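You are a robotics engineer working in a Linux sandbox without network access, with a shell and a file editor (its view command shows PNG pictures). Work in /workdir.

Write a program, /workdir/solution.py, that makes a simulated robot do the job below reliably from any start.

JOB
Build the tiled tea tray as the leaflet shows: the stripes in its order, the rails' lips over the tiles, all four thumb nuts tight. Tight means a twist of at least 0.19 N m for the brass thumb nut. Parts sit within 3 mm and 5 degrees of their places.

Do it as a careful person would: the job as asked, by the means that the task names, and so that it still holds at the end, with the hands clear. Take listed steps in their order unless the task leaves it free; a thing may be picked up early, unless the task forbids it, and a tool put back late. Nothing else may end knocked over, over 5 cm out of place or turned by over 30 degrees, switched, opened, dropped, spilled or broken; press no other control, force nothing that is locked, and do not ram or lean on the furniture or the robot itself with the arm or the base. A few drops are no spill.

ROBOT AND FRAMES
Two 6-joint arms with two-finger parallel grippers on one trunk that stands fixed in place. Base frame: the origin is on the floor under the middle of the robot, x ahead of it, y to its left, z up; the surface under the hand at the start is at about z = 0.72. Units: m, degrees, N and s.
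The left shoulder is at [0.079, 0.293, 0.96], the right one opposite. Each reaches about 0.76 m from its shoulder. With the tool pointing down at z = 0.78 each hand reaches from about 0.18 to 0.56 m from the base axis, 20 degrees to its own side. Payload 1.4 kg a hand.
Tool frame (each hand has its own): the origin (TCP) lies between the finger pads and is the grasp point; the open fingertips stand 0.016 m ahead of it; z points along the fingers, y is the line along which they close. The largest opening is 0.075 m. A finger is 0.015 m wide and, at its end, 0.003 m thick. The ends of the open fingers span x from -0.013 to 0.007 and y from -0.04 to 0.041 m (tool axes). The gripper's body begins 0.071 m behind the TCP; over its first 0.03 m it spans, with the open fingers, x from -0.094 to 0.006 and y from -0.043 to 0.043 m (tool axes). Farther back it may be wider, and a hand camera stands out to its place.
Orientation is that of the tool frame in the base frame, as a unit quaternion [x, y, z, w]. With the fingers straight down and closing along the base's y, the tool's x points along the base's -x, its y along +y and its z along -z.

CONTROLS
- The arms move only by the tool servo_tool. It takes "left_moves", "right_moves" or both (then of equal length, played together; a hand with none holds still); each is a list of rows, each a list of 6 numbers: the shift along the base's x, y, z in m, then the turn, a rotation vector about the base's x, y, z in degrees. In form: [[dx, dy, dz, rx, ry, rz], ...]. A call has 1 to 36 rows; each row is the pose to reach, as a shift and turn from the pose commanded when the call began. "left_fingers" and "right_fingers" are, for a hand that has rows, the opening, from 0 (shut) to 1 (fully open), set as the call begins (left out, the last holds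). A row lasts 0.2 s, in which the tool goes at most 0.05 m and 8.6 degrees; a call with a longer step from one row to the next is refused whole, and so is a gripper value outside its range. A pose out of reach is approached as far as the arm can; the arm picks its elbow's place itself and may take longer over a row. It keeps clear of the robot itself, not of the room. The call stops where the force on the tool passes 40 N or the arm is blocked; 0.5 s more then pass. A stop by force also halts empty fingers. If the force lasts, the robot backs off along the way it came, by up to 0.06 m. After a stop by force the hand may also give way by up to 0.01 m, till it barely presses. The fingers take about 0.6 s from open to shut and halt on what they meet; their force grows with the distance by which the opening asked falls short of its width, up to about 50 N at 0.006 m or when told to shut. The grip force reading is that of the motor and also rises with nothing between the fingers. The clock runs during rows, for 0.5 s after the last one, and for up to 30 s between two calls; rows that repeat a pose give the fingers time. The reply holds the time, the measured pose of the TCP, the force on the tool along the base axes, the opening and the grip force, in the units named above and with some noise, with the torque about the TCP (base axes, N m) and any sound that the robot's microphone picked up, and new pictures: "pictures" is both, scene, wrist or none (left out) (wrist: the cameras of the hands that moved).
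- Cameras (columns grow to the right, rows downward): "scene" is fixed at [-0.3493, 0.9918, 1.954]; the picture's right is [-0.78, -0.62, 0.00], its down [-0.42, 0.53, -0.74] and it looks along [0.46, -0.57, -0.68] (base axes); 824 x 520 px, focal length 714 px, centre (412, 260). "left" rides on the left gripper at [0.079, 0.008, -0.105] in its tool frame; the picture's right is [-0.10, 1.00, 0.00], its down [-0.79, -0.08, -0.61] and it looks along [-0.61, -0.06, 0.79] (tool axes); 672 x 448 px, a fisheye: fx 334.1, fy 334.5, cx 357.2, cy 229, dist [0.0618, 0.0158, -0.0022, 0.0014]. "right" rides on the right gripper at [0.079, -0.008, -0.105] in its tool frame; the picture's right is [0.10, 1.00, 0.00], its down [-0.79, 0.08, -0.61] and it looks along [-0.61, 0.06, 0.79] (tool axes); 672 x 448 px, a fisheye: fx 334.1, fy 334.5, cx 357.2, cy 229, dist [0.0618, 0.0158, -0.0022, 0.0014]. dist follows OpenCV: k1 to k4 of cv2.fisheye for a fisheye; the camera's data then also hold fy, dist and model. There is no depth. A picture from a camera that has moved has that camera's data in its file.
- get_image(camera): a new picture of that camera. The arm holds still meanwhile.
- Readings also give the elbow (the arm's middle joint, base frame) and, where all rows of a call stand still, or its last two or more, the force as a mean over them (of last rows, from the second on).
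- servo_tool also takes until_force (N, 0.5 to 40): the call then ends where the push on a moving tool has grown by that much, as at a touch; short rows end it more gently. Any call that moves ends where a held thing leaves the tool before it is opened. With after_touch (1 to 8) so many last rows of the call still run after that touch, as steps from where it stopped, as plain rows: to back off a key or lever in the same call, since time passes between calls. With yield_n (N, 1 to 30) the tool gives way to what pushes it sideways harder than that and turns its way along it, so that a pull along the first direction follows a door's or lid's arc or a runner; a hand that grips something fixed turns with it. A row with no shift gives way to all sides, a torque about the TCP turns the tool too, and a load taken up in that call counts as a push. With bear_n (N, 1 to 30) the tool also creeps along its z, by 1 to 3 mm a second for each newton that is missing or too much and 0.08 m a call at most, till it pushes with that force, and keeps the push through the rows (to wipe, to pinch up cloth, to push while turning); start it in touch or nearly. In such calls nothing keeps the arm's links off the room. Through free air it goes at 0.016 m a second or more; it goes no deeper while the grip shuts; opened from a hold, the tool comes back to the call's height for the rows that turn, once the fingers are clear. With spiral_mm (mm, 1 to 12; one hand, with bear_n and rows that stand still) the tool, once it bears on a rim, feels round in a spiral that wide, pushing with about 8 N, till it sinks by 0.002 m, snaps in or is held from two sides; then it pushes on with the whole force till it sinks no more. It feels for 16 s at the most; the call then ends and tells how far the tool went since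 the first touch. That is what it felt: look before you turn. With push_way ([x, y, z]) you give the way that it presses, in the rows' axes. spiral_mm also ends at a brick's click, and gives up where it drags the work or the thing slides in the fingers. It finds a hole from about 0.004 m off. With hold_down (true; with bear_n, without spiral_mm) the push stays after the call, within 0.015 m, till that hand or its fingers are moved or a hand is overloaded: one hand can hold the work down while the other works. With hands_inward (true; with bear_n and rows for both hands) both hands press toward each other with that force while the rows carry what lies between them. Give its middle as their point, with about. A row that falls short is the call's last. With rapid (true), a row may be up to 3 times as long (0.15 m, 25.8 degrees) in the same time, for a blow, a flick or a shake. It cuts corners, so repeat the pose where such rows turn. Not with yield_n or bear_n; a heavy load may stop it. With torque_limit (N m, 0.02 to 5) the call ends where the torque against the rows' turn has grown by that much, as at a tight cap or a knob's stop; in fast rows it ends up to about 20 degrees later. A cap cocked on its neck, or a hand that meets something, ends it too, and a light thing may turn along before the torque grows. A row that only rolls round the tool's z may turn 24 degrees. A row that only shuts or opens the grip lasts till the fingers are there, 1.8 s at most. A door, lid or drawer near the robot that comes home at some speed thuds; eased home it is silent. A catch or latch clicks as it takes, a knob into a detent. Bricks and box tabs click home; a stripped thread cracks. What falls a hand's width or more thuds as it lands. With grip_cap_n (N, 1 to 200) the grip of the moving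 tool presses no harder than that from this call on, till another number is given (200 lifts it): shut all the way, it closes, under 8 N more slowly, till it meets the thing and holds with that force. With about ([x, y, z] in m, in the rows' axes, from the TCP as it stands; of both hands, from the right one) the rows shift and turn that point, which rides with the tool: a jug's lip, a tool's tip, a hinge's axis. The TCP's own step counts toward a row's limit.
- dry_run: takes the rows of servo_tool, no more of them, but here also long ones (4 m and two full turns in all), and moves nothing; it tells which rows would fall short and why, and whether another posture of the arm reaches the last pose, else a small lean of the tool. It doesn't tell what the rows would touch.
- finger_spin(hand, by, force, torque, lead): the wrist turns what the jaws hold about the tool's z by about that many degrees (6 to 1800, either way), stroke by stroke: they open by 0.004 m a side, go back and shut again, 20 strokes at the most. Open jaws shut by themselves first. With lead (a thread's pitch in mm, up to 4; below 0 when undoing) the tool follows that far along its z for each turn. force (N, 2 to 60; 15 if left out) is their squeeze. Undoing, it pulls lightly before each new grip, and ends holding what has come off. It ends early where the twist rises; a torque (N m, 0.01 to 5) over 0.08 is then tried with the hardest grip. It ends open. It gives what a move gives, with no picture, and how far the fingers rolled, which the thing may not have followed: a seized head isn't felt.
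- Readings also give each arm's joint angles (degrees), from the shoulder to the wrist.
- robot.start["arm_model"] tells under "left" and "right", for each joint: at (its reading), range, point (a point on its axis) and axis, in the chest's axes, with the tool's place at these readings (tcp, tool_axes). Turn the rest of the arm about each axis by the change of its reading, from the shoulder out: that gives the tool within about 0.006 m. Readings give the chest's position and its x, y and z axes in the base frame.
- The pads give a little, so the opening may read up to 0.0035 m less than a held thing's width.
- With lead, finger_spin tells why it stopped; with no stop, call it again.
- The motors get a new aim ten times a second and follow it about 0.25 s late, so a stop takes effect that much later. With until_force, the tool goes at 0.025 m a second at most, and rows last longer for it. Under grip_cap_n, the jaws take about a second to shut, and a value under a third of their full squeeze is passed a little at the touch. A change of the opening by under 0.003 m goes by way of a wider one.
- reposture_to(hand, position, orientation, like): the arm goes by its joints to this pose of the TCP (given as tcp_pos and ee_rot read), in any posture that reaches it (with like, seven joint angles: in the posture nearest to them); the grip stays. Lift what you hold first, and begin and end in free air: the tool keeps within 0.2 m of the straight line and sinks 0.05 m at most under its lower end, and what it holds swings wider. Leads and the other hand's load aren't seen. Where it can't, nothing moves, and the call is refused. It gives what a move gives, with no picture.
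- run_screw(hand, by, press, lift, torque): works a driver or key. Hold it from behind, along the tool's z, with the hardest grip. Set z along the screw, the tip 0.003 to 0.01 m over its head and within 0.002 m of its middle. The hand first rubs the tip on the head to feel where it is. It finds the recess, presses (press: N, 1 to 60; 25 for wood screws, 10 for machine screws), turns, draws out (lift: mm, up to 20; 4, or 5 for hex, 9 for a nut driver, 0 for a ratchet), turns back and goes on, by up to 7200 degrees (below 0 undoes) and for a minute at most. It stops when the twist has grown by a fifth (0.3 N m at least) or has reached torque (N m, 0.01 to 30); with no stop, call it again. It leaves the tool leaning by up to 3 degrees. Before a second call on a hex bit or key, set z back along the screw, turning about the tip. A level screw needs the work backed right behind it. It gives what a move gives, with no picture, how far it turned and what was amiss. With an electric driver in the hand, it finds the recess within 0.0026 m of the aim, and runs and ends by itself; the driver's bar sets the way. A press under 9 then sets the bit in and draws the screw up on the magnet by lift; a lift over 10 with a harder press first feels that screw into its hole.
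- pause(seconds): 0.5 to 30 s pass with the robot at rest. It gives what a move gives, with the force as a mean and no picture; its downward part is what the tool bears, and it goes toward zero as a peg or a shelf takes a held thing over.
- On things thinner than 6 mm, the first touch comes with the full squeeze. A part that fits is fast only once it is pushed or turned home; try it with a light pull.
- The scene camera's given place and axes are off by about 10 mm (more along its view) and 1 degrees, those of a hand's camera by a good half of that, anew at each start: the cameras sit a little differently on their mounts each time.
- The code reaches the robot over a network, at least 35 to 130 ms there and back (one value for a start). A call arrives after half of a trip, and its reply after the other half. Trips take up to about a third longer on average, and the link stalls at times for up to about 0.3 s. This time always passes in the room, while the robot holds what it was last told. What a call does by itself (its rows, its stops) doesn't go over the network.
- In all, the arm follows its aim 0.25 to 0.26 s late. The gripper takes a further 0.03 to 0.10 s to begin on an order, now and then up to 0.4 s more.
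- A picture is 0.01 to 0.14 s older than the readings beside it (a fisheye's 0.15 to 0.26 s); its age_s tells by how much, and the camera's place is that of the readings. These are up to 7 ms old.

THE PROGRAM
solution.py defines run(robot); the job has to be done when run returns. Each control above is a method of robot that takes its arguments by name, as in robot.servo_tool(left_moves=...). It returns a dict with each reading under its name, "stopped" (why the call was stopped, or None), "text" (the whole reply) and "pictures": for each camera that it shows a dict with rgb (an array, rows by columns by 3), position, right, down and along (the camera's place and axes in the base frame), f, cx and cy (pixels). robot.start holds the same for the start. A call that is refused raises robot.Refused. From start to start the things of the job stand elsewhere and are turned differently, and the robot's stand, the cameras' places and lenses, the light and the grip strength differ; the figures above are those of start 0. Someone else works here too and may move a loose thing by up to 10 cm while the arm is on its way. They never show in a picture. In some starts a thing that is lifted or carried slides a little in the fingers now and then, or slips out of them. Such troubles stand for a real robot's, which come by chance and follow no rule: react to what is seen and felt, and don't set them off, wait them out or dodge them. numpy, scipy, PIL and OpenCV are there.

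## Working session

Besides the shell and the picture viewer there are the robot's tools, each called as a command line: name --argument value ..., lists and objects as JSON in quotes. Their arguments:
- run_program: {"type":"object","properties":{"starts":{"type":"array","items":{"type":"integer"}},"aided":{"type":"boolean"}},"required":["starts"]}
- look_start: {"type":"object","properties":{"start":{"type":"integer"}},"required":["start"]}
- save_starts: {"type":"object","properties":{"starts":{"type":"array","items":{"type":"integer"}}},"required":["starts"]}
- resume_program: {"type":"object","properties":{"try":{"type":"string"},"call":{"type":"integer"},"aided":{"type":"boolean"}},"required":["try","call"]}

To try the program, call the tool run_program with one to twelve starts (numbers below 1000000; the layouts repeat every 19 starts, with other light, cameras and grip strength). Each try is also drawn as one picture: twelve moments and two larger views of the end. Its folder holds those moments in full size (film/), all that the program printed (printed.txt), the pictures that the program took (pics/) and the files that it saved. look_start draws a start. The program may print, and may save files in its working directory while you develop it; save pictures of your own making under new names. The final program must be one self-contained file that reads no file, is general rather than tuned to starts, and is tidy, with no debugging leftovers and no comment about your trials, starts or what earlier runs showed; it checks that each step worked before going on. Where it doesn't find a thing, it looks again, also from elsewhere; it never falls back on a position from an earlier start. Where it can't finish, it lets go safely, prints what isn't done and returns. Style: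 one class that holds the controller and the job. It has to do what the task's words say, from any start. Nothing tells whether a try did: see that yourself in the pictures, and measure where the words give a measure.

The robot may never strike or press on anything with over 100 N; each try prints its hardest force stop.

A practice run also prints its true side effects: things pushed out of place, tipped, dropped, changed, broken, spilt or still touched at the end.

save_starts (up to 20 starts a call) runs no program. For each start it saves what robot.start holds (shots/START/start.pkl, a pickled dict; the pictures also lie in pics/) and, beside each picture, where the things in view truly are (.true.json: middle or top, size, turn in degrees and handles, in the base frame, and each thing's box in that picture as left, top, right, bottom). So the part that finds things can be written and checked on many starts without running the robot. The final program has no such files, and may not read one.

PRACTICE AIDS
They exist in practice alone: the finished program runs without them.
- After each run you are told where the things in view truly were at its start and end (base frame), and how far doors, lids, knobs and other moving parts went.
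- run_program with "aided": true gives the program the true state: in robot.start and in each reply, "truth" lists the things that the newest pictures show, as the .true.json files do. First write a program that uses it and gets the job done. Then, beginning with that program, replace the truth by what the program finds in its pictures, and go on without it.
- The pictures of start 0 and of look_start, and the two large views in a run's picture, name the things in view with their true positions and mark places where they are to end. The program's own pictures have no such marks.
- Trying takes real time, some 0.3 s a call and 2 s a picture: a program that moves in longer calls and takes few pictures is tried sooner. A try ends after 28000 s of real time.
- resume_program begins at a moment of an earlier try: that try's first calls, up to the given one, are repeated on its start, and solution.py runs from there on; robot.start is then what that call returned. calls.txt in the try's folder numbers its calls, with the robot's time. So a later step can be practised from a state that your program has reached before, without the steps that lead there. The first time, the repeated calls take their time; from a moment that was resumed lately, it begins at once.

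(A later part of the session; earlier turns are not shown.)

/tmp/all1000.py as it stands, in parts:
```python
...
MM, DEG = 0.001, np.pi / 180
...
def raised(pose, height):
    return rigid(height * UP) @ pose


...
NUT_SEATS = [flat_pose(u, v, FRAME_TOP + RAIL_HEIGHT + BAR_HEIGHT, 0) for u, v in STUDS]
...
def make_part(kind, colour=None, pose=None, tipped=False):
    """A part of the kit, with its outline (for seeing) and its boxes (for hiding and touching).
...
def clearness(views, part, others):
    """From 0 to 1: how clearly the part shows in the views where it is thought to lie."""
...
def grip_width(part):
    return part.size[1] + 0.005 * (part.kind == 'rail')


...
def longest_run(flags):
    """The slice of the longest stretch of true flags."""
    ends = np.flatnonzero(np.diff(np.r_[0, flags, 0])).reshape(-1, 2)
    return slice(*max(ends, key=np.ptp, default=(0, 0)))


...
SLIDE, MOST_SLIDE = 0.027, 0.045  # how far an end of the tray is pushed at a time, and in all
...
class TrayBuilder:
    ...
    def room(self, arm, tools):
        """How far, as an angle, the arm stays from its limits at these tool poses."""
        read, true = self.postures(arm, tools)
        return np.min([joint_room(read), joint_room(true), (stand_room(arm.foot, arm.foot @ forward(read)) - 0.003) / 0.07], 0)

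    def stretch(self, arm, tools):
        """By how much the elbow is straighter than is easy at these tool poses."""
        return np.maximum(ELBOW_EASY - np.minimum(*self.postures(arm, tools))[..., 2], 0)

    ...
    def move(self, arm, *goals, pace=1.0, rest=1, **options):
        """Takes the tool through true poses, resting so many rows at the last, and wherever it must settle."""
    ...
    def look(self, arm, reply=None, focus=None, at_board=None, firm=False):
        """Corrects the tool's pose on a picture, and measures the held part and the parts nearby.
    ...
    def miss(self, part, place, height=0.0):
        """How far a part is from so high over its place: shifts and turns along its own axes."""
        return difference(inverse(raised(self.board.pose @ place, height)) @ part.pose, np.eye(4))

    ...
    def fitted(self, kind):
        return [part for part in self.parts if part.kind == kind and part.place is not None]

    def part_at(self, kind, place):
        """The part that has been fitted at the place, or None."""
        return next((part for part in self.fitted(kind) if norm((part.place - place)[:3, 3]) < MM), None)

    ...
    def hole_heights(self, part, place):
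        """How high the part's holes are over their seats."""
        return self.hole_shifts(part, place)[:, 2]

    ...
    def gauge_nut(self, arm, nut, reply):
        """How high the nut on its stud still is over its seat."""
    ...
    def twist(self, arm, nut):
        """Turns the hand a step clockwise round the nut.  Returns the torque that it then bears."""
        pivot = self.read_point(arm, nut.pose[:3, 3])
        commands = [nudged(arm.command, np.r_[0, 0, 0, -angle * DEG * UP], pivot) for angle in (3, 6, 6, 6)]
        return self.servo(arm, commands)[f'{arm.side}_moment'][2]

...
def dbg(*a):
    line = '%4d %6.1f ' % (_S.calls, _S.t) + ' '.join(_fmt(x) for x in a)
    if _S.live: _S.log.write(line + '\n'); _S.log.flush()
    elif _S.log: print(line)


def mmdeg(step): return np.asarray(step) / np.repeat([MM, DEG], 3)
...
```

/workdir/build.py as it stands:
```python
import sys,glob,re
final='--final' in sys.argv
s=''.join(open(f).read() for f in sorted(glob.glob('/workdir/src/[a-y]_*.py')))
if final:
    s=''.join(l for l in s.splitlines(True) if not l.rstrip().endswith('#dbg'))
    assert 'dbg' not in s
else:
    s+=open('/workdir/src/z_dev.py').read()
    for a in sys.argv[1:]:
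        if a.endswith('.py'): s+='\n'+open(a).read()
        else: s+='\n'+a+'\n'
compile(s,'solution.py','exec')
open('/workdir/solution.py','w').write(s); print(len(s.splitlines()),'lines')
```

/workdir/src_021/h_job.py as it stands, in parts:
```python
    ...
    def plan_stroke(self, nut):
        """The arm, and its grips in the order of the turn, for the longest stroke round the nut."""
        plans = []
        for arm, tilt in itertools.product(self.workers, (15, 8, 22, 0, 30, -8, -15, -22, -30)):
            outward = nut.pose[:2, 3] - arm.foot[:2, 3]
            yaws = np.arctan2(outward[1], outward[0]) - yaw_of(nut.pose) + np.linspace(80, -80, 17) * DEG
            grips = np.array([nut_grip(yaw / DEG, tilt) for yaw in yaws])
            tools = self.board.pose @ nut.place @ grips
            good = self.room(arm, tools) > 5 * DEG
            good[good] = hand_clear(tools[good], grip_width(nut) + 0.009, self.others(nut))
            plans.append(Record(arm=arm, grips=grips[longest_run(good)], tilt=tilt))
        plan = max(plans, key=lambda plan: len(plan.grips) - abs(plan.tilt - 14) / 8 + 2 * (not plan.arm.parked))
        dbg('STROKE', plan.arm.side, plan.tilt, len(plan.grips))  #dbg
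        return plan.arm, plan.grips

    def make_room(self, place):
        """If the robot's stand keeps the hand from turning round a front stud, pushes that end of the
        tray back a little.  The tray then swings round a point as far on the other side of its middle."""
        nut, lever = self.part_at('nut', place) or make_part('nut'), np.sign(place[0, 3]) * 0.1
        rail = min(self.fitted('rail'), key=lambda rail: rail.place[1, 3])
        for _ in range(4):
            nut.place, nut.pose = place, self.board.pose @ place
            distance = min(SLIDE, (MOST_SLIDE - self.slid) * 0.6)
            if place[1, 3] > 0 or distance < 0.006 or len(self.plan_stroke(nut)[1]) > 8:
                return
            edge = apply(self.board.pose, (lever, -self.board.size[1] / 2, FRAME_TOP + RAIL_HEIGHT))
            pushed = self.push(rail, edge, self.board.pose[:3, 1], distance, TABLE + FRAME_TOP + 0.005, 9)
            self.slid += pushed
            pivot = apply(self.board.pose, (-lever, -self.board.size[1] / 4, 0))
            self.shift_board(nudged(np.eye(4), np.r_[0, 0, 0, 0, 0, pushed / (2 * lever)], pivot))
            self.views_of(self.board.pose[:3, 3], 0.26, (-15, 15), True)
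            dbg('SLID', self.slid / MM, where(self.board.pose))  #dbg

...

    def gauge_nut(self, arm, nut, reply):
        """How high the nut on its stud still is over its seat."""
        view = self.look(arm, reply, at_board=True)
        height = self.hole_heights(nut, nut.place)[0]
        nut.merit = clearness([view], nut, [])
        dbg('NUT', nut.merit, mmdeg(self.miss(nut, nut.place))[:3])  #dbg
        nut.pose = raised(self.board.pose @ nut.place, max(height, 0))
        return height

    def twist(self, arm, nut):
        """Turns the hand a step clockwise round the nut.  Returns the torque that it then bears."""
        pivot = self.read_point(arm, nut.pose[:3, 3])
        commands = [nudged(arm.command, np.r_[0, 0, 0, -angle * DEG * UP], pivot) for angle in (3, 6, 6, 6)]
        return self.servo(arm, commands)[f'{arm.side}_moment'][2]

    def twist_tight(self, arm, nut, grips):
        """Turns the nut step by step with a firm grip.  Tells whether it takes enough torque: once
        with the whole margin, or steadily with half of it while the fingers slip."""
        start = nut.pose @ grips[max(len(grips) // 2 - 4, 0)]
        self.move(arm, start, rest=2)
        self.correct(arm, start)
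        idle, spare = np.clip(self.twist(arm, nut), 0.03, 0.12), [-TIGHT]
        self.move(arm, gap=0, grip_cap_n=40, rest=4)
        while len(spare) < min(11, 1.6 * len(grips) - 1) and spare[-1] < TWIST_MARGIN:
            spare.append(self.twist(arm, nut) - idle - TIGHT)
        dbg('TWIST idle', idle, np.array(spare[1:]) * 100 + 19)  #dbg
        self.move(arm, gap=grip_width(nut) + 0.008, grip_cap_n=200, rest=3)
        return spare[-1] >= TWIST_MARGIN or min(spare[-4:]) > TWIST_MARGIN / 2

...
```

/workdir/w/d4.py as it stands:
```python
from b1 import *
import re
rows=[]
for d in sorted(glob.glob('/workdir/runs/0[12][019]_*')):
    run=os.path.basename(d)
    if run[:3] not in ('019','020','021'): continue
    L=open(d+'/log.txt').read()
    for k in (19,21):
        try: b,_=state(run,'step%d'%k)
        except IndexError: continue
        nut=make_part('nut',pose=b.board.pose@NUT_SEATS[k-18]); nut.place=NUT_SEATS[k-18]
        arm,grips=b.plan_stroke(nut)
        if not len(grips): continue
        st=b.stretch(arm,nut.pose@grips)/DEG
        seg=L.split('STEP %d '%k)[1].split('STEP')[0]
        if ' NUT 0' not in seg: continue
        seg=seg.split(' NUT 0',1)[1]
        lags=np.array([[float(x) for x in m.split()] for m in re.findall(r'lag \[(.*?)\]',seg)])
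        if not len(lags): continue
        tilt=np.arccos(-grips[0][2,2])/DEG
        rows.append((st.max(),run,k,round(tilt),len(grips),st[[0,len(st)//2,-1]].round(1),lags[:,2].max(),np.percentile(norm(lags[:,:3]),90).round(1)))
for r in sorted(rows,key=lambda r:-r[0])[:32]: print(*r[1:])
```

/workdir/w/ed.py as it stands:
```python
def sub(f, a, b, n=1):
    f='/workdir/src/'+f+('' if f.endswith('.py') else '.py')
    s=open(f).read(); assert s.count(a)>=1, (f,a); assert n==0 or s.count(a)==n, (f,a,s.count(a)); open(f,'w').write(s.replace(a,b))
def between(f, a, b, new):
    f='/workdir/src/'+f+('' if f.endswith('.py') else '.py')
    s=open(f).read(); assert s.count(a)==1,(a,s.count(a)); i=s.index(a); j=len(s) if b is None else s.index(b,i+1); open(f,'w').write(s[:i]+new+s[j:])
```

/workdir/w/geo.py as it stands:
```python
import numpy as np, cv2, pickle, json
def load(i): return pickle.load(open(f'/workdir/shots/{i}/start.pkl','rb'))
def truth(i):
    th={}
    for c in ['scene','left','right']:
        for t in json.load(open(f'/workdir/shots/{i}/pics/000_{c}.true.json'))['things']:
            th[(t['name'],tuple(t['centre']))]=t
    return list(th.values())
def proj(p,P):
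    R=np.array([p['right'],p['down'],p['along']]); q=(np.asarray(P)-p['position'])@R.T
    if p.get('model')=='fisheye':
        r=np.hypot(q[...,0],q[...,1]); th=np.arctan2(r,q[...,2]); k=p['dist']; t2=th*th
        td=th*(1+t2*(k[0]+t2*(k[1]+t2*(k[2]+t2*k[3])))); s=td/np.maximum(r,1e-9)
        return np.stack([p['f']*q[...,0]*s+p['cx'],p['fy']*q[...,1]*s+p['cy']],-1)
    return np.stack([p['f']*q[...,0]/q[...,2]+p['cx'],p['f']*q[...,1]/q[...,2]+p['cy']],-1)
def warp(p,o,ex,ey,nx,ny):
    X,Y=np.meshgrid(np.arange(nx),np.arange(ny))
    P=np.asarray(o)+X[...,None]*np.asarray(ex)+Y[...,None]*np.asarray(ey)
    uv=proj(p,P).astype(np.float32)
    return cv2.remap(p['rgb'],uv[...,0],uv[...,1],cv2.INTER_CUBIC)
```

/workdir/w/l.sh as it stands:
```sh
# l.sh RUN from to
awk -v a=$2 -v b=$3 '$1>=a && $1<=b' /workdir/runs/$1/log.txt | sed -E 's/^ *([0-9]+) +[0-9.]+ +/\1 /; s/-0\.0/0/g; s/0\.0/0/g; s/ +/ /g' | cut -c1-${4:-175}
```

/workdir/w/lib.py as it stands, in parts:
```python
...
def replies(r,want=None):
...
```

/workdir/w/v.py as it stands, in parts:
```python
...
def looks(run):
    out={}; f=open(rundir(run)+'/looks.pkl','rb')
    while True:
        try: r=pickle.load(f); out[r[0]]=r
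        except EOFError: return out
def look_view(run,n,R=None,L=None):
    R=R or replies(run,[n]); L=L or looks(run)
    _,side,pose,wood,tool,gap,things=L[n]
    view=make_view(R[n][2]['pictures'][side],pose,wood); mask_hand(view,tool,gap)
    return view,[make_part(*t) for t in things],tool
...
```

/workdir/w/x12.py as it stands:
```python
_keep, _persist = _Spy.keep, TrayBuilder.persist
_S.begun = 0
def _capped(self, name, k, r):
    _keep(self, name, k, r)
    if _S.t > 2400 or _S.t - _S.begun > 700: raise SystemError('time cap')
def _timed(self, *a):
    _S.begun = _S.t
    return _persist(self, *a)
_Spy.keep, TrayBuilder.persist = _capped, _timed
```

```bash
cd /workdir/w; cat > e22.py <<'EOF'
from ed import *
sub('h_job', """        nut, lever = self.part_at('nut', place) or make_part('nut'), np.sign(place[0, 3]) * 0.1
        rail = min(self.fitted('rail'), key=lambda rail: rail.place[1, 3])
        for _ in range(4):
            nut.place, nut.pose = place, self.board.pose @ place
            distance = min(SLIDE, (MOST_SLIDE - self.slid) * 0.6)
""", """        rail, lever = min(self.fitted('rail'), key=lambda rail: rail.place[1, 3]), np.sign(place[0, 3]) * 0.1
        for _ in range(4):
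            nut = self.part_at('nut', place) or make_part('nut', pose=self.board.pose @ place)
            nut.place, distance = place, min(SLIDE, (MOST_SLIDE - self.slid) * 0.6)
""")
between('h_job', '    def gauge_nut(', '    def twist(', '''    def gauge_nut(self, arm, nut, reply):
        """How high the nut on its stud still is over its seat.  One that can't be made out, at
        any height, is taken to have sunk a little."""
        view = self.look(arm, reply, at_board=True)
        seat, height = self.board.pose @ nut.place, self.hole_heights(nut, nut.place)[0]
        nut.merit = clearness([view], nut, [])
        if nut.merit < 0.5:
            nut.merit, best = max((clearness([view], make_part('nut', pose=raised(seat, up)), []), up)
                                  for up in np.arange(0, 0.007, 0.0003))
            height = best if nut.merit > 0.3 else height - 0.0003
        dbg('NUT', nut.merit, mmdeg(self.miss(nut, nut.place))[:2], height / MM)  #dbg
        nut.pose = raised(seat, max(height, 0))
        return height

''')
EOF
python e22.py; cd ..; python build.py w/x12.py; cat w/lib.py | head -40; cat > w/d5.py <<'EOF'
from v import *
import time
run='021_start153'
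L=looks(run)
ns=[540,542,544,546,548,550,552,556,560,564,570,590,612,618,676,681,683,685,687,689,691,707,711,729,735,751,753,827,847]
R=replies(run,ns)
for n in ns:
    view,parts,tool=look_view(run,n,R,L)
    board=[p for p in parts if p.kind=='board'][0]
    seat=board.pose@NUT_SEATS[1 if n<640 else 2]
    t=time.time()
    m=[(clearness([view], make_part('nut', pose=raised(seat, up)), []), up) for up in np.arange(0, 0.007, 0.0003)]
    print(n, '%.2f %.1f'%(max(m)[0],max(m)[1]*1000), ' '.join('%2d'%(100*a) for a,_ in m), '%.2fs'%(time.time()-t))
EOF
cd w; OMP_NUM_THREADS=1 python d5.py
```

```text
2797 lines
import sys,glob,pickle,json,time,os
sys.path.insert(0,'/workdir/w')
_src=''.join(open(_f).read() for _f in sorted(glob.glob('/workdir/src/[a-z]_*.py'))); open('/tmp/all%d.py'%os.getuid(),'w').write(_src)
exec(compile(_src,'/tmp/all%d.py'%os.getuid(),'exec'))
from mont import mont
from geo import load, truth
np.set_printoptions(suppress=True,precision=2,linewidth=190)
def show_rgb(view,gain=150):
    return (255*np.clip(balanced(view,view.image)[...,::-1]*np.array([.72,1,1.18])*gain/255,0,1)**.75).astype(np.uint8)
def draw(view,parts,scale=1,others=(),gain=150,mask=True):
    im=show_rgb(view,gain)
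    if mask:
        cs,_=cv2.findContours(view.clear,cv2.RETR_LIST,cv2.CHAIN_APPROX_NONE); cv2.drawContours(im,cs,-1,(255,120,0),1)
    im=cv2.resize(im,None,fx=scale,fy=scale,interpolation=cv2.INTER_CUBIC)
    for p in parts:
        e=measure(view,p,[q for q in (*parts,*others) if q is not p],3)
        if e is None: continue
        w,_=agreement(e,1.3)
        for u,k in zip(project(view,e.points),w):
            cv2.circle(im,tuple(np.round(((u+.5)*scale-.5)*16).astype(int).tolist()),int(14+5*scale),(0,255,0) if k>.35 else (0,0,255),-1,cv2.LINE_AA,4)
    return im
def plan_rgb(plan,gain=150):
    c=plan.colour; g=c[...,0]; b=(c[...,2]+g)  # log channels
    M=np.array([[0, 1, 0], [1, -1.7, 0.7], [0, -1, 1]])
    rgb=np.exp(c@np.linalg.inv(M).T)*plan.seen[...,None]
    return np.ascontiguousarray((255*np.clip(rgb[...,::-1]*np.array([.72,1,1.18])*gain/255,0,1)**.75).astype(np.uint8).transpose(1,0,2)[::-1])
def tpose(t):
    "true pose of a truth entry as a part"
    n=t['name']; c=t['centre']; a=t['yaw']*DEG; z=t['foot_top_z'][0]
    if 'board' in n: return make_part('board',pose=flat_pose(c[0],c[1],z,a))
    if 'tile' in n: return make_part('tile',n.split()[1],flat_pose(c[0],c[1],c[2]-.005,a+np.pi/2))
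    if 'rail' in n: return make_part('rail',pose=flat_pose(c[0],c[1],z,a)@rigid((0,-.0025,0)))
    if 'bar' in n: return make_part('bar',pose=flat_pose(c[0],c[1],z,a+np.pi/2))
def rundir(r): return r if '/' in r else '/workdir/runs/'+r
def replies(r,want=None):
    "call number -> (name, args, reply); pictures decoded only for the wanted calls"
    out={}; f=open(rundir(r)+'/replies.pkl','rb')
    while True:
        try: n,name,k,rep=pickle.load(f)
        except (EOFError,pickle.UnpicklingError): break
540 0.77 6.0 21 21 21 21 21 21 21 20 20 20 21 22 25 28 35 42 49 59 69 75 77 73 65 53 0.05s
542 0.50 6.3 19 17 17 15 14 13 14 13 13 12 12 13 15 15 15 17 21 26 33 40 46 49 48 42 0.03s
544 0.48 5.7 14 15 13 14 12 16 12 15 13 16 16 16 17 18 21 26 32 39 45 47 45 40 32 26 0.03s
546 0.46 5.4 14 14 12 12 12 12 12 13 14 14 14 15 17 20 25 31 37 43 45 44 39 31 24 19 0.02s
548 0.48 5.1 13 13 12 11 11 11 12 11 11 13 16 17 21 26 34 41 46 48 45 38 28 21 16 15 0.03s
550 0.49 4.5 14 13 11 11 10 11 11 12 16 15 19 24 30 38 45 49 48 44 37 29 19 16 12 13 0.03s
552 0.44 4.2 13 13 12 13 12 15 15 13 15 19 22 28 35 40 43 42 37 30 23 18 14 13 11 11 0.02s
556 0.42 3.3 13 14 14 14 16 16 20 24 30 36 40 41 38 33 27 21 17 14 13 11 10 10  9  9 0.03s
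560 0.47 2.4 16 15 18 21 26 32 39 44 46 43 37 29 23 16 11 10  8 10  7  9  9  9  9  9 0.03s
564 0.45 1.5 22 27 34 41 45 45 41 34 27 21 18 14 12 11 10 10  9  9  9  8  8  8  7  8 0.03s
570 0.44 0.6 33 40 43 43 39 33 27 21 17 13 12 11 10  9 10  9  9  8  8  9  8  8  8  7 0.03s
590 0.45 0.6 35 41 45 44 40 34 27 21 17 14 12 10 10 10 10  9 10  9  9  9  9  8  8  8 0.03s
612 0.43 0.9 31 38 42 43 39 34 27 21 17 13 12 10 10  9 10  9  9  9  9  9  9  8  8  7 0.02s
618 0.48 0.9 30 38 44 48 46 39 31 23 18 13 11 10  9  8  8  8  8  7  8  7  7  7  6  6 0.03s
676 0.03 0.0  2  2  2  2  2  2  2  2  2  2  1  1  1  1  1  1  1  1  1  1  1  1  2  1 0.03s
681 0.04 5.1  3  3  3  3  3  3  3  2  3  3  3  3  3  3  3  3  3  4  3  3  3  3  3  3 0.02s
683 0.59 5.1  9 10 12  7 12  8 13  8 11 12 16 19 23 30 37 46 55 59 57 49 40 33 26 21 0.03s
685 0.66 5.1 13 11 15 12 15 11 12 11 10 15 17 21 25 35 44 56 63 65 62 54 46 38 33 29 0.02s
687 0.61 4.8  9 11 10 11 10 11 12 13 14 20 22 27 34 42 51 59 61 54 48 41 33 28 21 17 0.03s
689 0.62 4.5 14 11 12  9 12 12 11 12 15 17 23 31 39 47 55 61 61 56 47 41 35 31 28 22 0.03s
691 0.64 4.5 10 11 11  9 12 11 12 15 18 23 33 41 49 57 62 63 59 48 42 35 32 27 21 16 0.03s
707 0.61 4.2 11 12  9 11 12 11 13 15 17 22 29 39 48 56 61 61 56 47 40 33 28 25 21 19 0.03s
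711 0.63 3.9 14 15 11 10 10 11 13 16 22 29 36 46 59 62 61 53 41 36 30 28 23 21 19 16 0.03s
729 0.61 3.6 11 12 13 14 16 19 24 29 38 44 53 59 60 56 48 43 36 31 28 22 18 16 14 12 0.03s
735 0.64 3.0 14 13 15 18 23 29 37 44 54 62 63 61 54 44 37 32 25 22 18 17 13 11 11 10 0.03s
751 0.61 3.0 11 13 14 19 23 31 37 46 55 59 60 56 49 42 36 31 26 24 20 17 14 11 11  8 0.03s
753 0.60 2.7 11 13 16 20 26 33 42 51 57 59 59 50 39 35 31 26 25 20 19 16 11  8  9  8 0.02s
827 0.04 3.6  2  2  2  2  3  3  3  3  3  3  3  3  3  3  3  3  2  2  2  2  2  2  2  3 0.02s
847 0.03 6.3  2  2  2  2  2  2  2  2  2  2  2  2  2  2  2  2  2  2  2  2  2  2  2  2 0.03s
```

```bash
cd /workdir/w; OMP_NUM_THREADS=1 timeout 300 python d4.py | head -24; cd ..; bash w/l.sh 021_start153 519 527 170; grep -n "def longest_run" -A10 src/*.py; grep -n "def grip_width" -A5 src/*.py
```

```text
021_start143 19 22 16 [0.  0.  6.8] 28.9 11.0
021_start149 19 22 11 [6.6 0.  4.7] 1.1 2.8
019_start122 21 22 11 [3.7 0.  4.1] 3.7 3.2
019_start119 21 15 17 [2. 0. 2.] 2.7 2.0
020_start138 21 15 17 [1.1 0.  1.9] 1.4 1.7
019_start119 19 15 17 [0. 0. 0.] 1.9 1.7
019_start120 19 15 17 [0. 0. 0.] 1.7 2.4
019_start120 21 15 17 [0. 0. 0.] 2.0 1.8
019_start121 19 15 17 [0. 0. 0.] 1.9 2.2
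019_start121 21 15 17 [0. 0. 0.] 2.0 3.5
019_start122 19 15 17 [0. 0. 0.] 1.3 1.9
019_start123 19 15 17 [0. 0. 0.] 1.5 2.1
019_start123 21 15 17 [0. 0. 0.] 0.9 2.8
019_start125 19 15 17 [0. 0. 0.] 1.9 2.1
019_start125 21 15 17 [0. 0. 0.] 1.4 2.7
019_start126 19 15 17 [0. 0. 0.] 0.9 1.6
019_start126 21 15 17 [0. 0. 0.] 1.6 2.8
019_start127 19 15 17 [0. 0. 0.] 2.0 2.5
019_start127 21 15 17 [0. 0. 0.] 1.8 2.0
019_start128 19 15 17 [0. 0. 0.] 2.6 1.6
019_start128 21 15 17 [0. 0. 0.] 2.3 2.2
019_start134 19 15 17 [0. 0. 0.] 1.4 2.0
020_start131 19 15 17 [0. 0. 0.] 1.3 2.3
020_start131 21 15 17 [0. 0. 0.] 1.6 2.7
519 . r [408.7 -214.3 780.6 92.5] lag [-0.1 -0.1 0.9 -0.1 0 0.5] F [-2.3 -0.8 -0.1] Mz 01 G 0 gap 33.8 PIC 
519 look [0.5 -1.7 0.3 -0.1 0 -0.3] fix [-0.6 -0.4 0.2 0.1 -0.2 -0.3] share 0.56
519 NUT 0.62 [0.1 -0.1 0.9]
520 . r [406.5 -209.8 778.0 53.2] lag [-0.2 0.7 -1.2 0 0.3 0.8] F [2.2 0 -1.1] Mz 01 G 0 gap 33.8 
521 . r [406.9 -210.6 779.5 52.7] lag [0.1 0.5 -0.8 -0.1 0.2 1.0] F [1.4 0.1 -0.8] Mz 05 G 0 gap 33.8 
522 . r [406.5 -210.3 779.9 46.5] lag [0 0.5 -0.4 -0.1 0.3 0.7] F [-1.4 0.5 0.2] Mz 03 G 0 gap 33.8 
523 . r [407.4 -210.5 780.1 46.5] lag [0.9 0.3 -0.2 -0.1 0.3 0.7] F [0.4 0 0.3] Mz 02 G 35 gap 24.3 
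524 . r [407.2 -210 780.2 42.4] lag [1.0 0.6 -0.1 0 -0.1 2.6] F [2.2 -0.3 0.3] Mz 0.26 G 34 gap 24.3 
525 . r [407.5 -210.6 780.1 37.0] lag [1.6 -0.4 -0.2 -0.1 -0.3 3.2] F [-2.4 -1.1 0.2] Mz 0.36 G 34 gap 24.3 
525 TWIST idle 03 [23.0 33.0]
526 . r [407.2 -209.5 780.5 34.8] lag [1.3 0.7 0.2 0.3 0 1.1] F [-1.6 -0.4 0.5] Mz 05 G 0 gap 33.4 
527 . r [406.7 -209.9 805.5 35.2] lag [-0.7 -0.4 -1.1 -0.1 0.1 0.5] F [-0.3 0 -0.7] Mz 05 G 0 gap 33.4 PIC 
527 look [-0.1 1.7 -1.0 -0.1 0.4 0.5] fix [-0.7 1.2 -0.8 0 0.3 0.2] share 0.71
527 NUT 0.77 [-0.1 0.2 0.6]
527 STEP 19 nut 2
src/e_touch.py:189:def longest_run(flags):
src/e_touch.py-190-    """The slice of the longest stretch of true flags."""
src/e_touch.py-191-    ends = np.flatnonzero(np.diff(np.r_[0, flags, 0])).reshape(-1, 2)
src/e_touch.py-192-    return slice(*max(ends, key=np.ptp, default=(0, 0)))
src/e_touch.py-193-
src/e_touch.py-194-
src/e_touch.py-195-def chances(part, offsets, blur):
src/e_touch.py-196-    """How likely each of the part's holes goes over its stud, at offsets of (along, across, turn)."""
src/e_touch.py-197-    across = offsets[..., 1:2] + offsets[..., 2:] * HOLES[part.kind]
src/e_touch.py-198-    return 1 / (1 + np.exp(np.minimum((np.hypot(offsets[..., :1], across) - CATCH[part.kind]) / blur, 30)))
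src/e_touch.py-199-
src/e_touch.py:10:def grip_width(part):
src/e_touch.py-11-    return part.size[1] + 0.005 * (part.kind == 'rail')
src/e_touch.py-12-
src/e_touch.py-13-
src/e_touch.py-14-def skew_of(part, grips):
src/e_touch.py-15-    """By what angle the fingers turn the part as they shut in those grips."""
```

```bash
cd /workdir; grep -h -B14 "TWIST idle" runs/021_*/log.txt | grep -o "gap [0-9.]*" | awk '{printf "%d\n",$2}' | sort -n | uniq -c; grep -n "OOR" runs/021_*/log.txt | awk -F: '{print $1}' | uniq -c
```

```text
      1 23
    254 24
     60 25
      4 32
    189 33
     49 34
      1 35
      1 runs/021_start143/log.txt
      3 runs/021_start144/log.txt
      6 runs/021_start151/log.txt
```

```bash
cd /workdir/w; cat > e23.py <<'EOF'
from ed import *
sub('h_job', """            good = self.room(arm, tools) > 5 * DEG
""", """            stretch = self.stretch(arm, tools) / DEG
            good = (self.room(arm, tools) > 5 * DEG) & (stretch < stretch.min() + 3)
""")
sub('h_job', """            plans.append(Record(arm=arm, grips=grips[longest_run(good)], tilt=tilt))
        plan = max(plans, key=lambda plan: len(plan.grips) - abs(plan.tilt - 14) / 8 + 2 * (not plan.arm.parked))
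        dbg('STROKE', plan.arm.side, plan.tilt, len(plan.grips))  #dbg
""", """            plans.append(Record(arm=arm, grips=grips[longest_run(good)], cost=abs(tilt - 14) / 8 + stretch.min()))
        plan = max(plans, key=lambda plan: len(plan.grips) - plan.cost - 2 * plan.arm.parked)
        dbg('STROKE', plan.arm.side, plan.cost, len(plan.grips))  #dbg
""")
sub('h_job', """        self.move(arm, gap=0, grip_cap_n=40, rest=4)
""", """        self.move(arm, gap=0, grip_cap_n=40, rest=4)
        if arm.gap < grip_width(nut) - 0.006:
            self.lost = nut
            raise RuntimeError('no nut is between the fingers')
""")
EOF
python e23.py; OMP_NUM_THREADS=1 timeout 300 python d4.py | head -8; cd ..; grep -n "OOR" runs/021_start144/log.txt runs/021_start151/log.txt | cut -c1-200
```

```text
019_start119 21 15 17 [2. 0. 2.] 2.7 2.0
020_start138 21 15 17 [1.1 0.  1.9] 1.4 1.7
019_start119 19 15 17 [0. 0. 0.] 1.9 1.7
019_start120 19 15 17 [0. 0. 0.] 1.7 2.4
019_start120 21 15 17 [0. 0. 0.] 2.0 1.8
019_start121 19 15 17 [0. 0. 0.] 1.9 2.2
019_start121 21 15 17 [0. 0. 0.] 2.0 3.5
019_start122 19 15 17 [0. 0. 0.] 1.3 1.9
runs/021_start144/log.txt:307: 120  264.1    . l [394.2 -104.1 762.9 -2.4] lag [0.0 -0.0 0.0 0.0 0.0 0.0] F [-9.0 -0.4 8.4] Mz 0.04 G 55 gap 15.0  OOR PIC 
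runs/021_start144/log.txt:310: 121  264.9    . l [394.3 -104.0 763.0 -2.2] lag [-5.2 0.4 1.2 -0.4 -0.5 -0.5] F [-7.8 -2.8 7.6] Mz 0.01 G 55 gap 15.0  OOR PIC 
runs/021_start144/log.txt:313: 122  265.8    . l [394.5 -103.8 763.1 -2.2] lag [-10.4 1.1 2.9 -0.8 -1.1 -1.1] F [-9.6 -0.9 8.1] Mz -0.05 G 54 gap 15.0  OOR PIC 
runs/021_start151/log.txt:532: 222  450.4    . l [343.8 -121.4 756.6 1.4] lag [8.0 -4.9 -4.3 -1.2 -3.2 -0.1] F [-2.4 2.1 2.5] Mz -0.03 G 52 gap 15.0  OOR PIC 
runs/021_start151/log.txt:535: 223  451.3    . l [339.9 -118.9 756.9 1.4] lag [-0.0 0.0 0.0 0.0 0.0 0.0] F [1.9 -3.5 -2.1] Mz 0.01 G 52 gap 15.0  OOR PIC 
runs/021_start151/log.txt:538: 224  452.2    . l [343.0 -124.8 765.6 1.6] lag [6.0 -4.2 3.9 -1.6 -2.2 -0.3] F [-0.7 1.1 9.2] Mz -0.02 G 52 gap 15.0  OOR PIC 
runs/021_start151/log.txt:556: 231  459.7    . l [337.9 -121.2 758.1 1.8] lag [-4.1 2.4 -4.8 -0.5 -1.0 -0.2] F [2.3 -5.0 -1.7] Mz -0.08 G 52 gap 15.0  OOR PIC 
runs/021_start151/log.txt:559: 232  460.7    . l [340.4 -123.7 760.5 1.9] lag [-6.4 -1.8 -2.6 -2.0 -2.3 -0.0] F [1.4 -3.9 -0.8] Mz -0.05 G 52 gap 15.0  OOR PIC 
runs/021_start151/log.txt:562: 233  461.6    . l [338.7 -118.6 762.0 1.9] lag [-10.9 0.1 -3.2 -2.1 -2.1 -0.0] F [-1.0 1.6 1.4] Mz -0.04 G 52 gap 15.0  OOR PIC 
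```

```bash
cd /workdir/w; sed -i 's/\[:32\]: print/: print/' d4.py; OMP_NUM_THREADS=1 timeout 300 python d4.py | grep -v " 15 17 \[0. 0. 0.\]"; cd ..; bash w/l.sh 021_start144 104 135 165
```

```text
019_start119 21 15 17 [2. 0. 2.] 2.7 2.0
020_start138 21 15 17 [1.1 0.  1.9] 1.4 1.7
019_start122 21 22 9 [0. 0. 0.] 3.7 3.2
021_start143 19 22 15 [0. 0. 0.] 28.9 11.0
021_start148 19 22 15 [0. 0. 0.] 0.4 3.1
021_start149 19 22 9 [0. 0. 0.] 1.1 2.8
104 . l [391.7 -82.7 763.6 -1.9] lag [-2.7 -0.5 -0.5 0.1 0.3 -0.1] F [0.2 0.5 -1.0] Mz 03 G 0 gap 36.3 
105 . l [389.1 -79.7 787.4 -1.9] lag [-1.4 1.0 -2.2 0 0 0] F [0.1 -1.3 -2.0] Mz 01 G 0 gap 36.3 PIC 
105 look [0.8 0.9 -0.7 0.1 0 0.1] fix [1.0 -0.2 -1.2 0 0.1 0] share 0.65 focus 0.87 [427.6 -70.9 730 1.2] tilt 00
105 TILE 4 merit 0.87 [0.5 0.2 0 0 0 0]
105 STEP 6 tile 6
106 . l [348.9 144.0 774.6 -1.5] lag [0.3 -1.4 -0.2 -0.2 -0.2 0] F [-0.3 0.8 2.3] Mz 03 G 0 gap 27.2 PIC 
106 look [0.9 0.1 0 -0.1 0.2 0.1] fix [0.9 0.1 0 -0.1 0.2 0.1] share 0.80 focus 0.56 [383.5 155.4 728.0 1.0] tilt 00
106 PLAN tile-black [383.5 155.4 728.0 1.0] left cost 0.93 off -34.41 rot [0 -16.0 0] spot None
107 . l [347.9 145.3 748.3 -2.0] lag [0.5 0.1 -0.4 -0.2 0 0.1] F [0 -0.5 1.5] Mz 04 G 0 gap 27.2 
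108 . l [347.5 144.9 748.1 -2.0] lag [0.1 -0.3 -0.6 -0.2 0 0.1] F [0.6 0.5 2.1] Mz 00 G 55 gap 15.0 
108 gripped tile-black gap 15.00 of 16.00
109 . l [346.0 145.6 761.1 -1.9] lag [-1.5 0.5 -2.0 0.1 0.1 0.1] F [0.7 0.3 -2.1] Mz 02 G 55 gap 15.0 
110 . l [383.8 -110.8 782.4 -1.9] lag [-0.8 -0.3 0.9 0 0 -0.3] F [-3.1 2.9 -0.4] Mz 00 G 55 gap 15.0 PIC 
110 look [0.3 -0.8 0 0 0.2 -0.1] fix [0.3 -0.8 0 0 0.2 -0.1] share 0.68 held 0.50 [-29.6 0.2 22.3] [-0.1 -14.5 -0.7]
111 . l [388.9 -110.1 768.6 -2.1] lag [0 -0.3 0.5 0.1 -0.1 0.1] F [-4.5 4.4 -0.4] Mz 06 G 55 gap 15.0 PIC 
111 look [0.2 -0.3 -0.3 0 -0.1 -0.1] fix [0.5 -1.0 -0.2 0.1 0.1 -0.2] share 0.68 held 0.57 [-25.6 0.2 22.1] [-0.1 -13.5 -0.9]
111 line_up [-3.4 -3.9 0.6 0.2 -1.5 0.3]
112 . l [390.7 -106.9 767.7 -2.4] lag [-1.3 -0.4 -0.2 0 0.1 -0.1] F [-4.5 4.9 -0.1] Mz 06 G 55 gap 15.0 PIC 
112 firm [-0.5 -0.3 0.1 0 0 0.2] fix [0 -1.3 -0.1 0 0.1 0] share 0.67 held 0.59 [-25.0 0.5 21.7] [-0.2 -13.5 -1.2]
112 line_up [-3.2 -1.4 -0.1 -0.1 0 0.4]
113 . l [391.3 -105.9 768.5 -2.5] lag [-3.2 -0.7 0.7 -0.3 0.6 0.1] F [-4.3 4.9 -0.2] Mz 01 G 55 gap 15.0 PIC 
113 firm [-0.3 -0.3 0.2 0 0.1 -0.2] fix [-0.3 -1.6 0 0 0.2 -0.2] share 0.65 held 0.56 [-24.3 0.6 21.1] [-0.2 -13.5 -1.4]
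113 line_up [-4.0 -0.9 1.2 -0.3 0.6 0.2]
114 . l [392.0 -105.3 768.5 -3.0] lag [-5.4 -0.9 2.1 0 1.5 -0.1] F [-7.0 5.0 3.5] Mz 04 G 55 gap 15.0 PIC 
114 firm [-0.4 0 0.4 0 0.1 0] fix [-0.7 -1.6 0.5 0 0.3 -0.2] share 0.68 held 0.54 [-23.7 0.9 20.6] [-0.2 -13.7 -1.8]
114 line_up [-4.6 -0.4 1.9 0.2 1.3 0.3]
115 . l [392.1 -103.7 766.8 -3.3] lag [-8.4 0.2 2.7 0 2.0 -0.2] F [-10.4 6.3 5.0] Mz 04 G 55 gap 15.0 PIC 
115 firm [-0.5 -1.1 0.4 -0.2 -0.1 0.2] fix [-1.2 -2.7 0.8 -0.2 0.2 0] share 0.69 held 0.59 [-24.9 0.3 21.5] [-0.2 -13.2 -1.1]
115 line_up [-3.3 0.2 0.1 -0.1 0.3 -0.7]
116 . l [392.2 -104.2 767.1 -3.2] lag [-10.9 0.1 3.3 0.2 2.4 -0.6] F [-7.4 4.2 5.2] Mz 02 G 55 gap 15.0 PIC 
116 firm [0 0.5 0.1 0.1 0.1 -0.2] fix [-1.2 -2.2 0.9 -0.2 0.3 -0.3] share 0.69 held 0.58 [-24.9 0.1 21.6] [-0.1 -13.1 -0.8]
116 line_up [-3.3 0.4 0.3 0.3 0.3 -1.0]
117 . l [392.0 -104.5 763.6 -2.5] lag [-13.7 0.3 4.7 0.2 2.7 -0.7] F [-1.4 -5.4 7.2] Mz 01 G 55 gap 15.0 
117 down [-8.6 0.9]
118 . l [392.2 -104.2 762.2 -2.5] lag [-16.2 0.9 5.3 0.2 3.1 -1.0] F [-11.2 3.5 7.9] Mz 05 G 55 gap 15.0 
118 down [-8.5 -0.6]
119 . l [394.2 -104.2 763.0 -2.4] lag [-24.7 0.6 6.1 0.1 4.8 -0.9] F [-9.7 -0.8 7.0] Mz 01 G 54 gap 15.0 PIC 
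119 firm [-2.0 -0.7 0.3 0 0 -0.1] fix [-3.2 -2.9 1.2 -0.2 0.4 -0.4] share 0.69 held 0.56 [-26.7 -0.3 20.4] [-0.1 -10 -0.3]
119 line_up [-6.2 0.1 1.1 0 -1.2 -0.7]
120 . l [394.2 -104.1 762.9 -2.4] lag [0 0 0 0 0 0] F [-9.0 -0.4 8.4] Mz 04 G 55 gap 15.0 OOR PIC 
120 firm [0 0 0 0 0 0] fix [-3.2 -3.0 1.2 -0.2 0.4 -0.4] share 0.66 held 0.52 [-26.6 -0.3 20.2] [-0.1 -10 -0.2]
120 line_up [-6.3 0.1 1.3 0 -1.2 -0.8]
121 . l [394.3 -104.0 763.0 -2.2] lag [-5.2 0.4 1.2 -0.4 -0.5 -0.5] F [-7.8 -2.8 7.6] Mz 01 G 55 gap 15.0 OOR PIC 
121 firm [0 0 0 0.1 -0.1 -0.1] fix [-3.2 -3.0 1.2 -0.1 0.2 -0.5] share 0.68 held 0.56 [-26.3 -0.5 19.8] [-0.1 -10 -0.1]
121 line_up [-6.6 0.3 1.6 -0.3 -0.9 -0.9]
122 . l [394.5 -103.8 763.1 -2.2] lag [-10.4 1.1 2.9 -0.8 -1.1 -1.1] F [-9.6 -0.9 8.1] Mz 05 G 54 gap 15.0 OOR PIC 
122 firm [-0.1 0 0 -0.1 0.1 0] fix [-3.3 -3.0 1.2 -0.2 0.4 -0.5] share 0.68 held 0.53 [-25.9 -0.5 19.0] [-0.1 -10.1 -0.3]
122 line_up [-7.1 0.5 2.4 -0.5 -0.5 -0.7]
122 insert [-7.1 0.5 1.5 -0.5 -1.4 -0.7] [-6.8 4.0]
123 . l [401.6 -101.4 760.4 -1.7] lag [-3.3 3.5 0.2 -0.4 -2.4 -0.6] F [-1.0 -2.7 5.7] Mz 03 G 0 gap 22.0 
123 TROUBLE a place is out of the left hand's reach
124 . l [403.6 -103.9 760.5 -1.4] lag [-1.3 1.0 0.3 -1.0 -3.0 -0.3] F [-5.0 0.9 5.2] Mz 05 G 0 gap 29.9 
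125 . l [407.2 -87.9 843.4 -1.3] lag [14.1 1.4 -5.1 -0.7 -6.2 0] F [-0.6 2.5 0.2] Mz 02 G 0 gap 29.8 
126 . l [281.3 482.1 943.6 38.0] lag [15.2 3.0 -4.2 3.8 -5.1 -0.8] F [0.1 -0.5 -1.0] Mz 01 G 0 gap 29.8 
127 . r [427.1 -104.5 825.9 -6.9] lag [1.7 -0.5 1.6 0.1 0.1 0] F [-0.3 -0.2 -0.1] Mz 05 G 42 gap 0.1 PIC 
127 look [-0.3 0.2 0.2 0.1 0.2 0.2] fix [-0.3 0.2 0.2 0.1 0.2 0.2] share 0.75
128 . r [421.1 -104.4 823.8 61.8] lag [0.8 -0.9 -0.1 0 0 -0.4] F [-0.4 -0.2 0.8] Mz 00 G 42 gap 0.1 PIC 
128 look [0.6 -1.1 0.3 -0.1 -0.1 -0.4] fix [0.3 -0.9 0.5 0 0.1 -0.2] share 0.73
128 INSPECT tile-black 0.52 [-2.8 -0.5 2.2 3.0 -2.9 -1.5]
128 PUSH tile-black right [494.2 -95.9 745.6] [-1.0 0 0] 3.00 cost 00
129 . r [497.9 -108.4 766.6 88.3] lag [0 2.6 2.1 0.1 0 -0.1] F [-0.4 -0.4 0.9] Mz 02 G 42 gap 0.1 PIC 
129 look [-0.7 -0.2 -0.7 0.3 0 0.1] fix [-0.5 -1.3 -0.2 0.3 0 -0.1] share 0.76 focus 0.58 [428.0 -95.6 732.9 -0.6] tilt 4.95
130 . r [500.7 -112.4 750.5 88.2] lag [-0.9 -0.3 1.3 0.3 0.2 -0.2] F [-3.0 -1.6 0.9] Mz 03 G 42 gap 0.1 
131 . r [501.7 -112.2 749.4 88.5] lag [-0.5 -0.4 1.2 0.3 0.1 0] F [-1.7 -1.4 1.6] Mz 05 G 42 gap 0.1 
132 . r [495.0 -112.9 748.9 88.7] lag [1.9 -1.0 -0.3 0.2 -0.4 0.4] F [4.2 1.9 -0.8] Mz 03 G 42 gap 0.1 
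133 . r [494.1 -112.3 750 88.4] lag [2.6 -1.1 0.6 0.2 -0.7 0.3] F [2.8 1.8 0.6] Mz 04 G 42 gap 0.1 
134 . r [493.7 -112.0 749.7 88.2] lag [3.1 -1.1 1.0 -0.2 -0.3 0.1] F [-2.6 -1.4 1.1] Mz 03 G 42 gap 0.1 
135 . r [499.8 -114.0 763.3 88.1] lag [-0.1 -2.1 -1.9 -0.1 0.1 -0.3] F [0.9 1.9 -1.5] Mz 01 G 42 gap 0.1 
```

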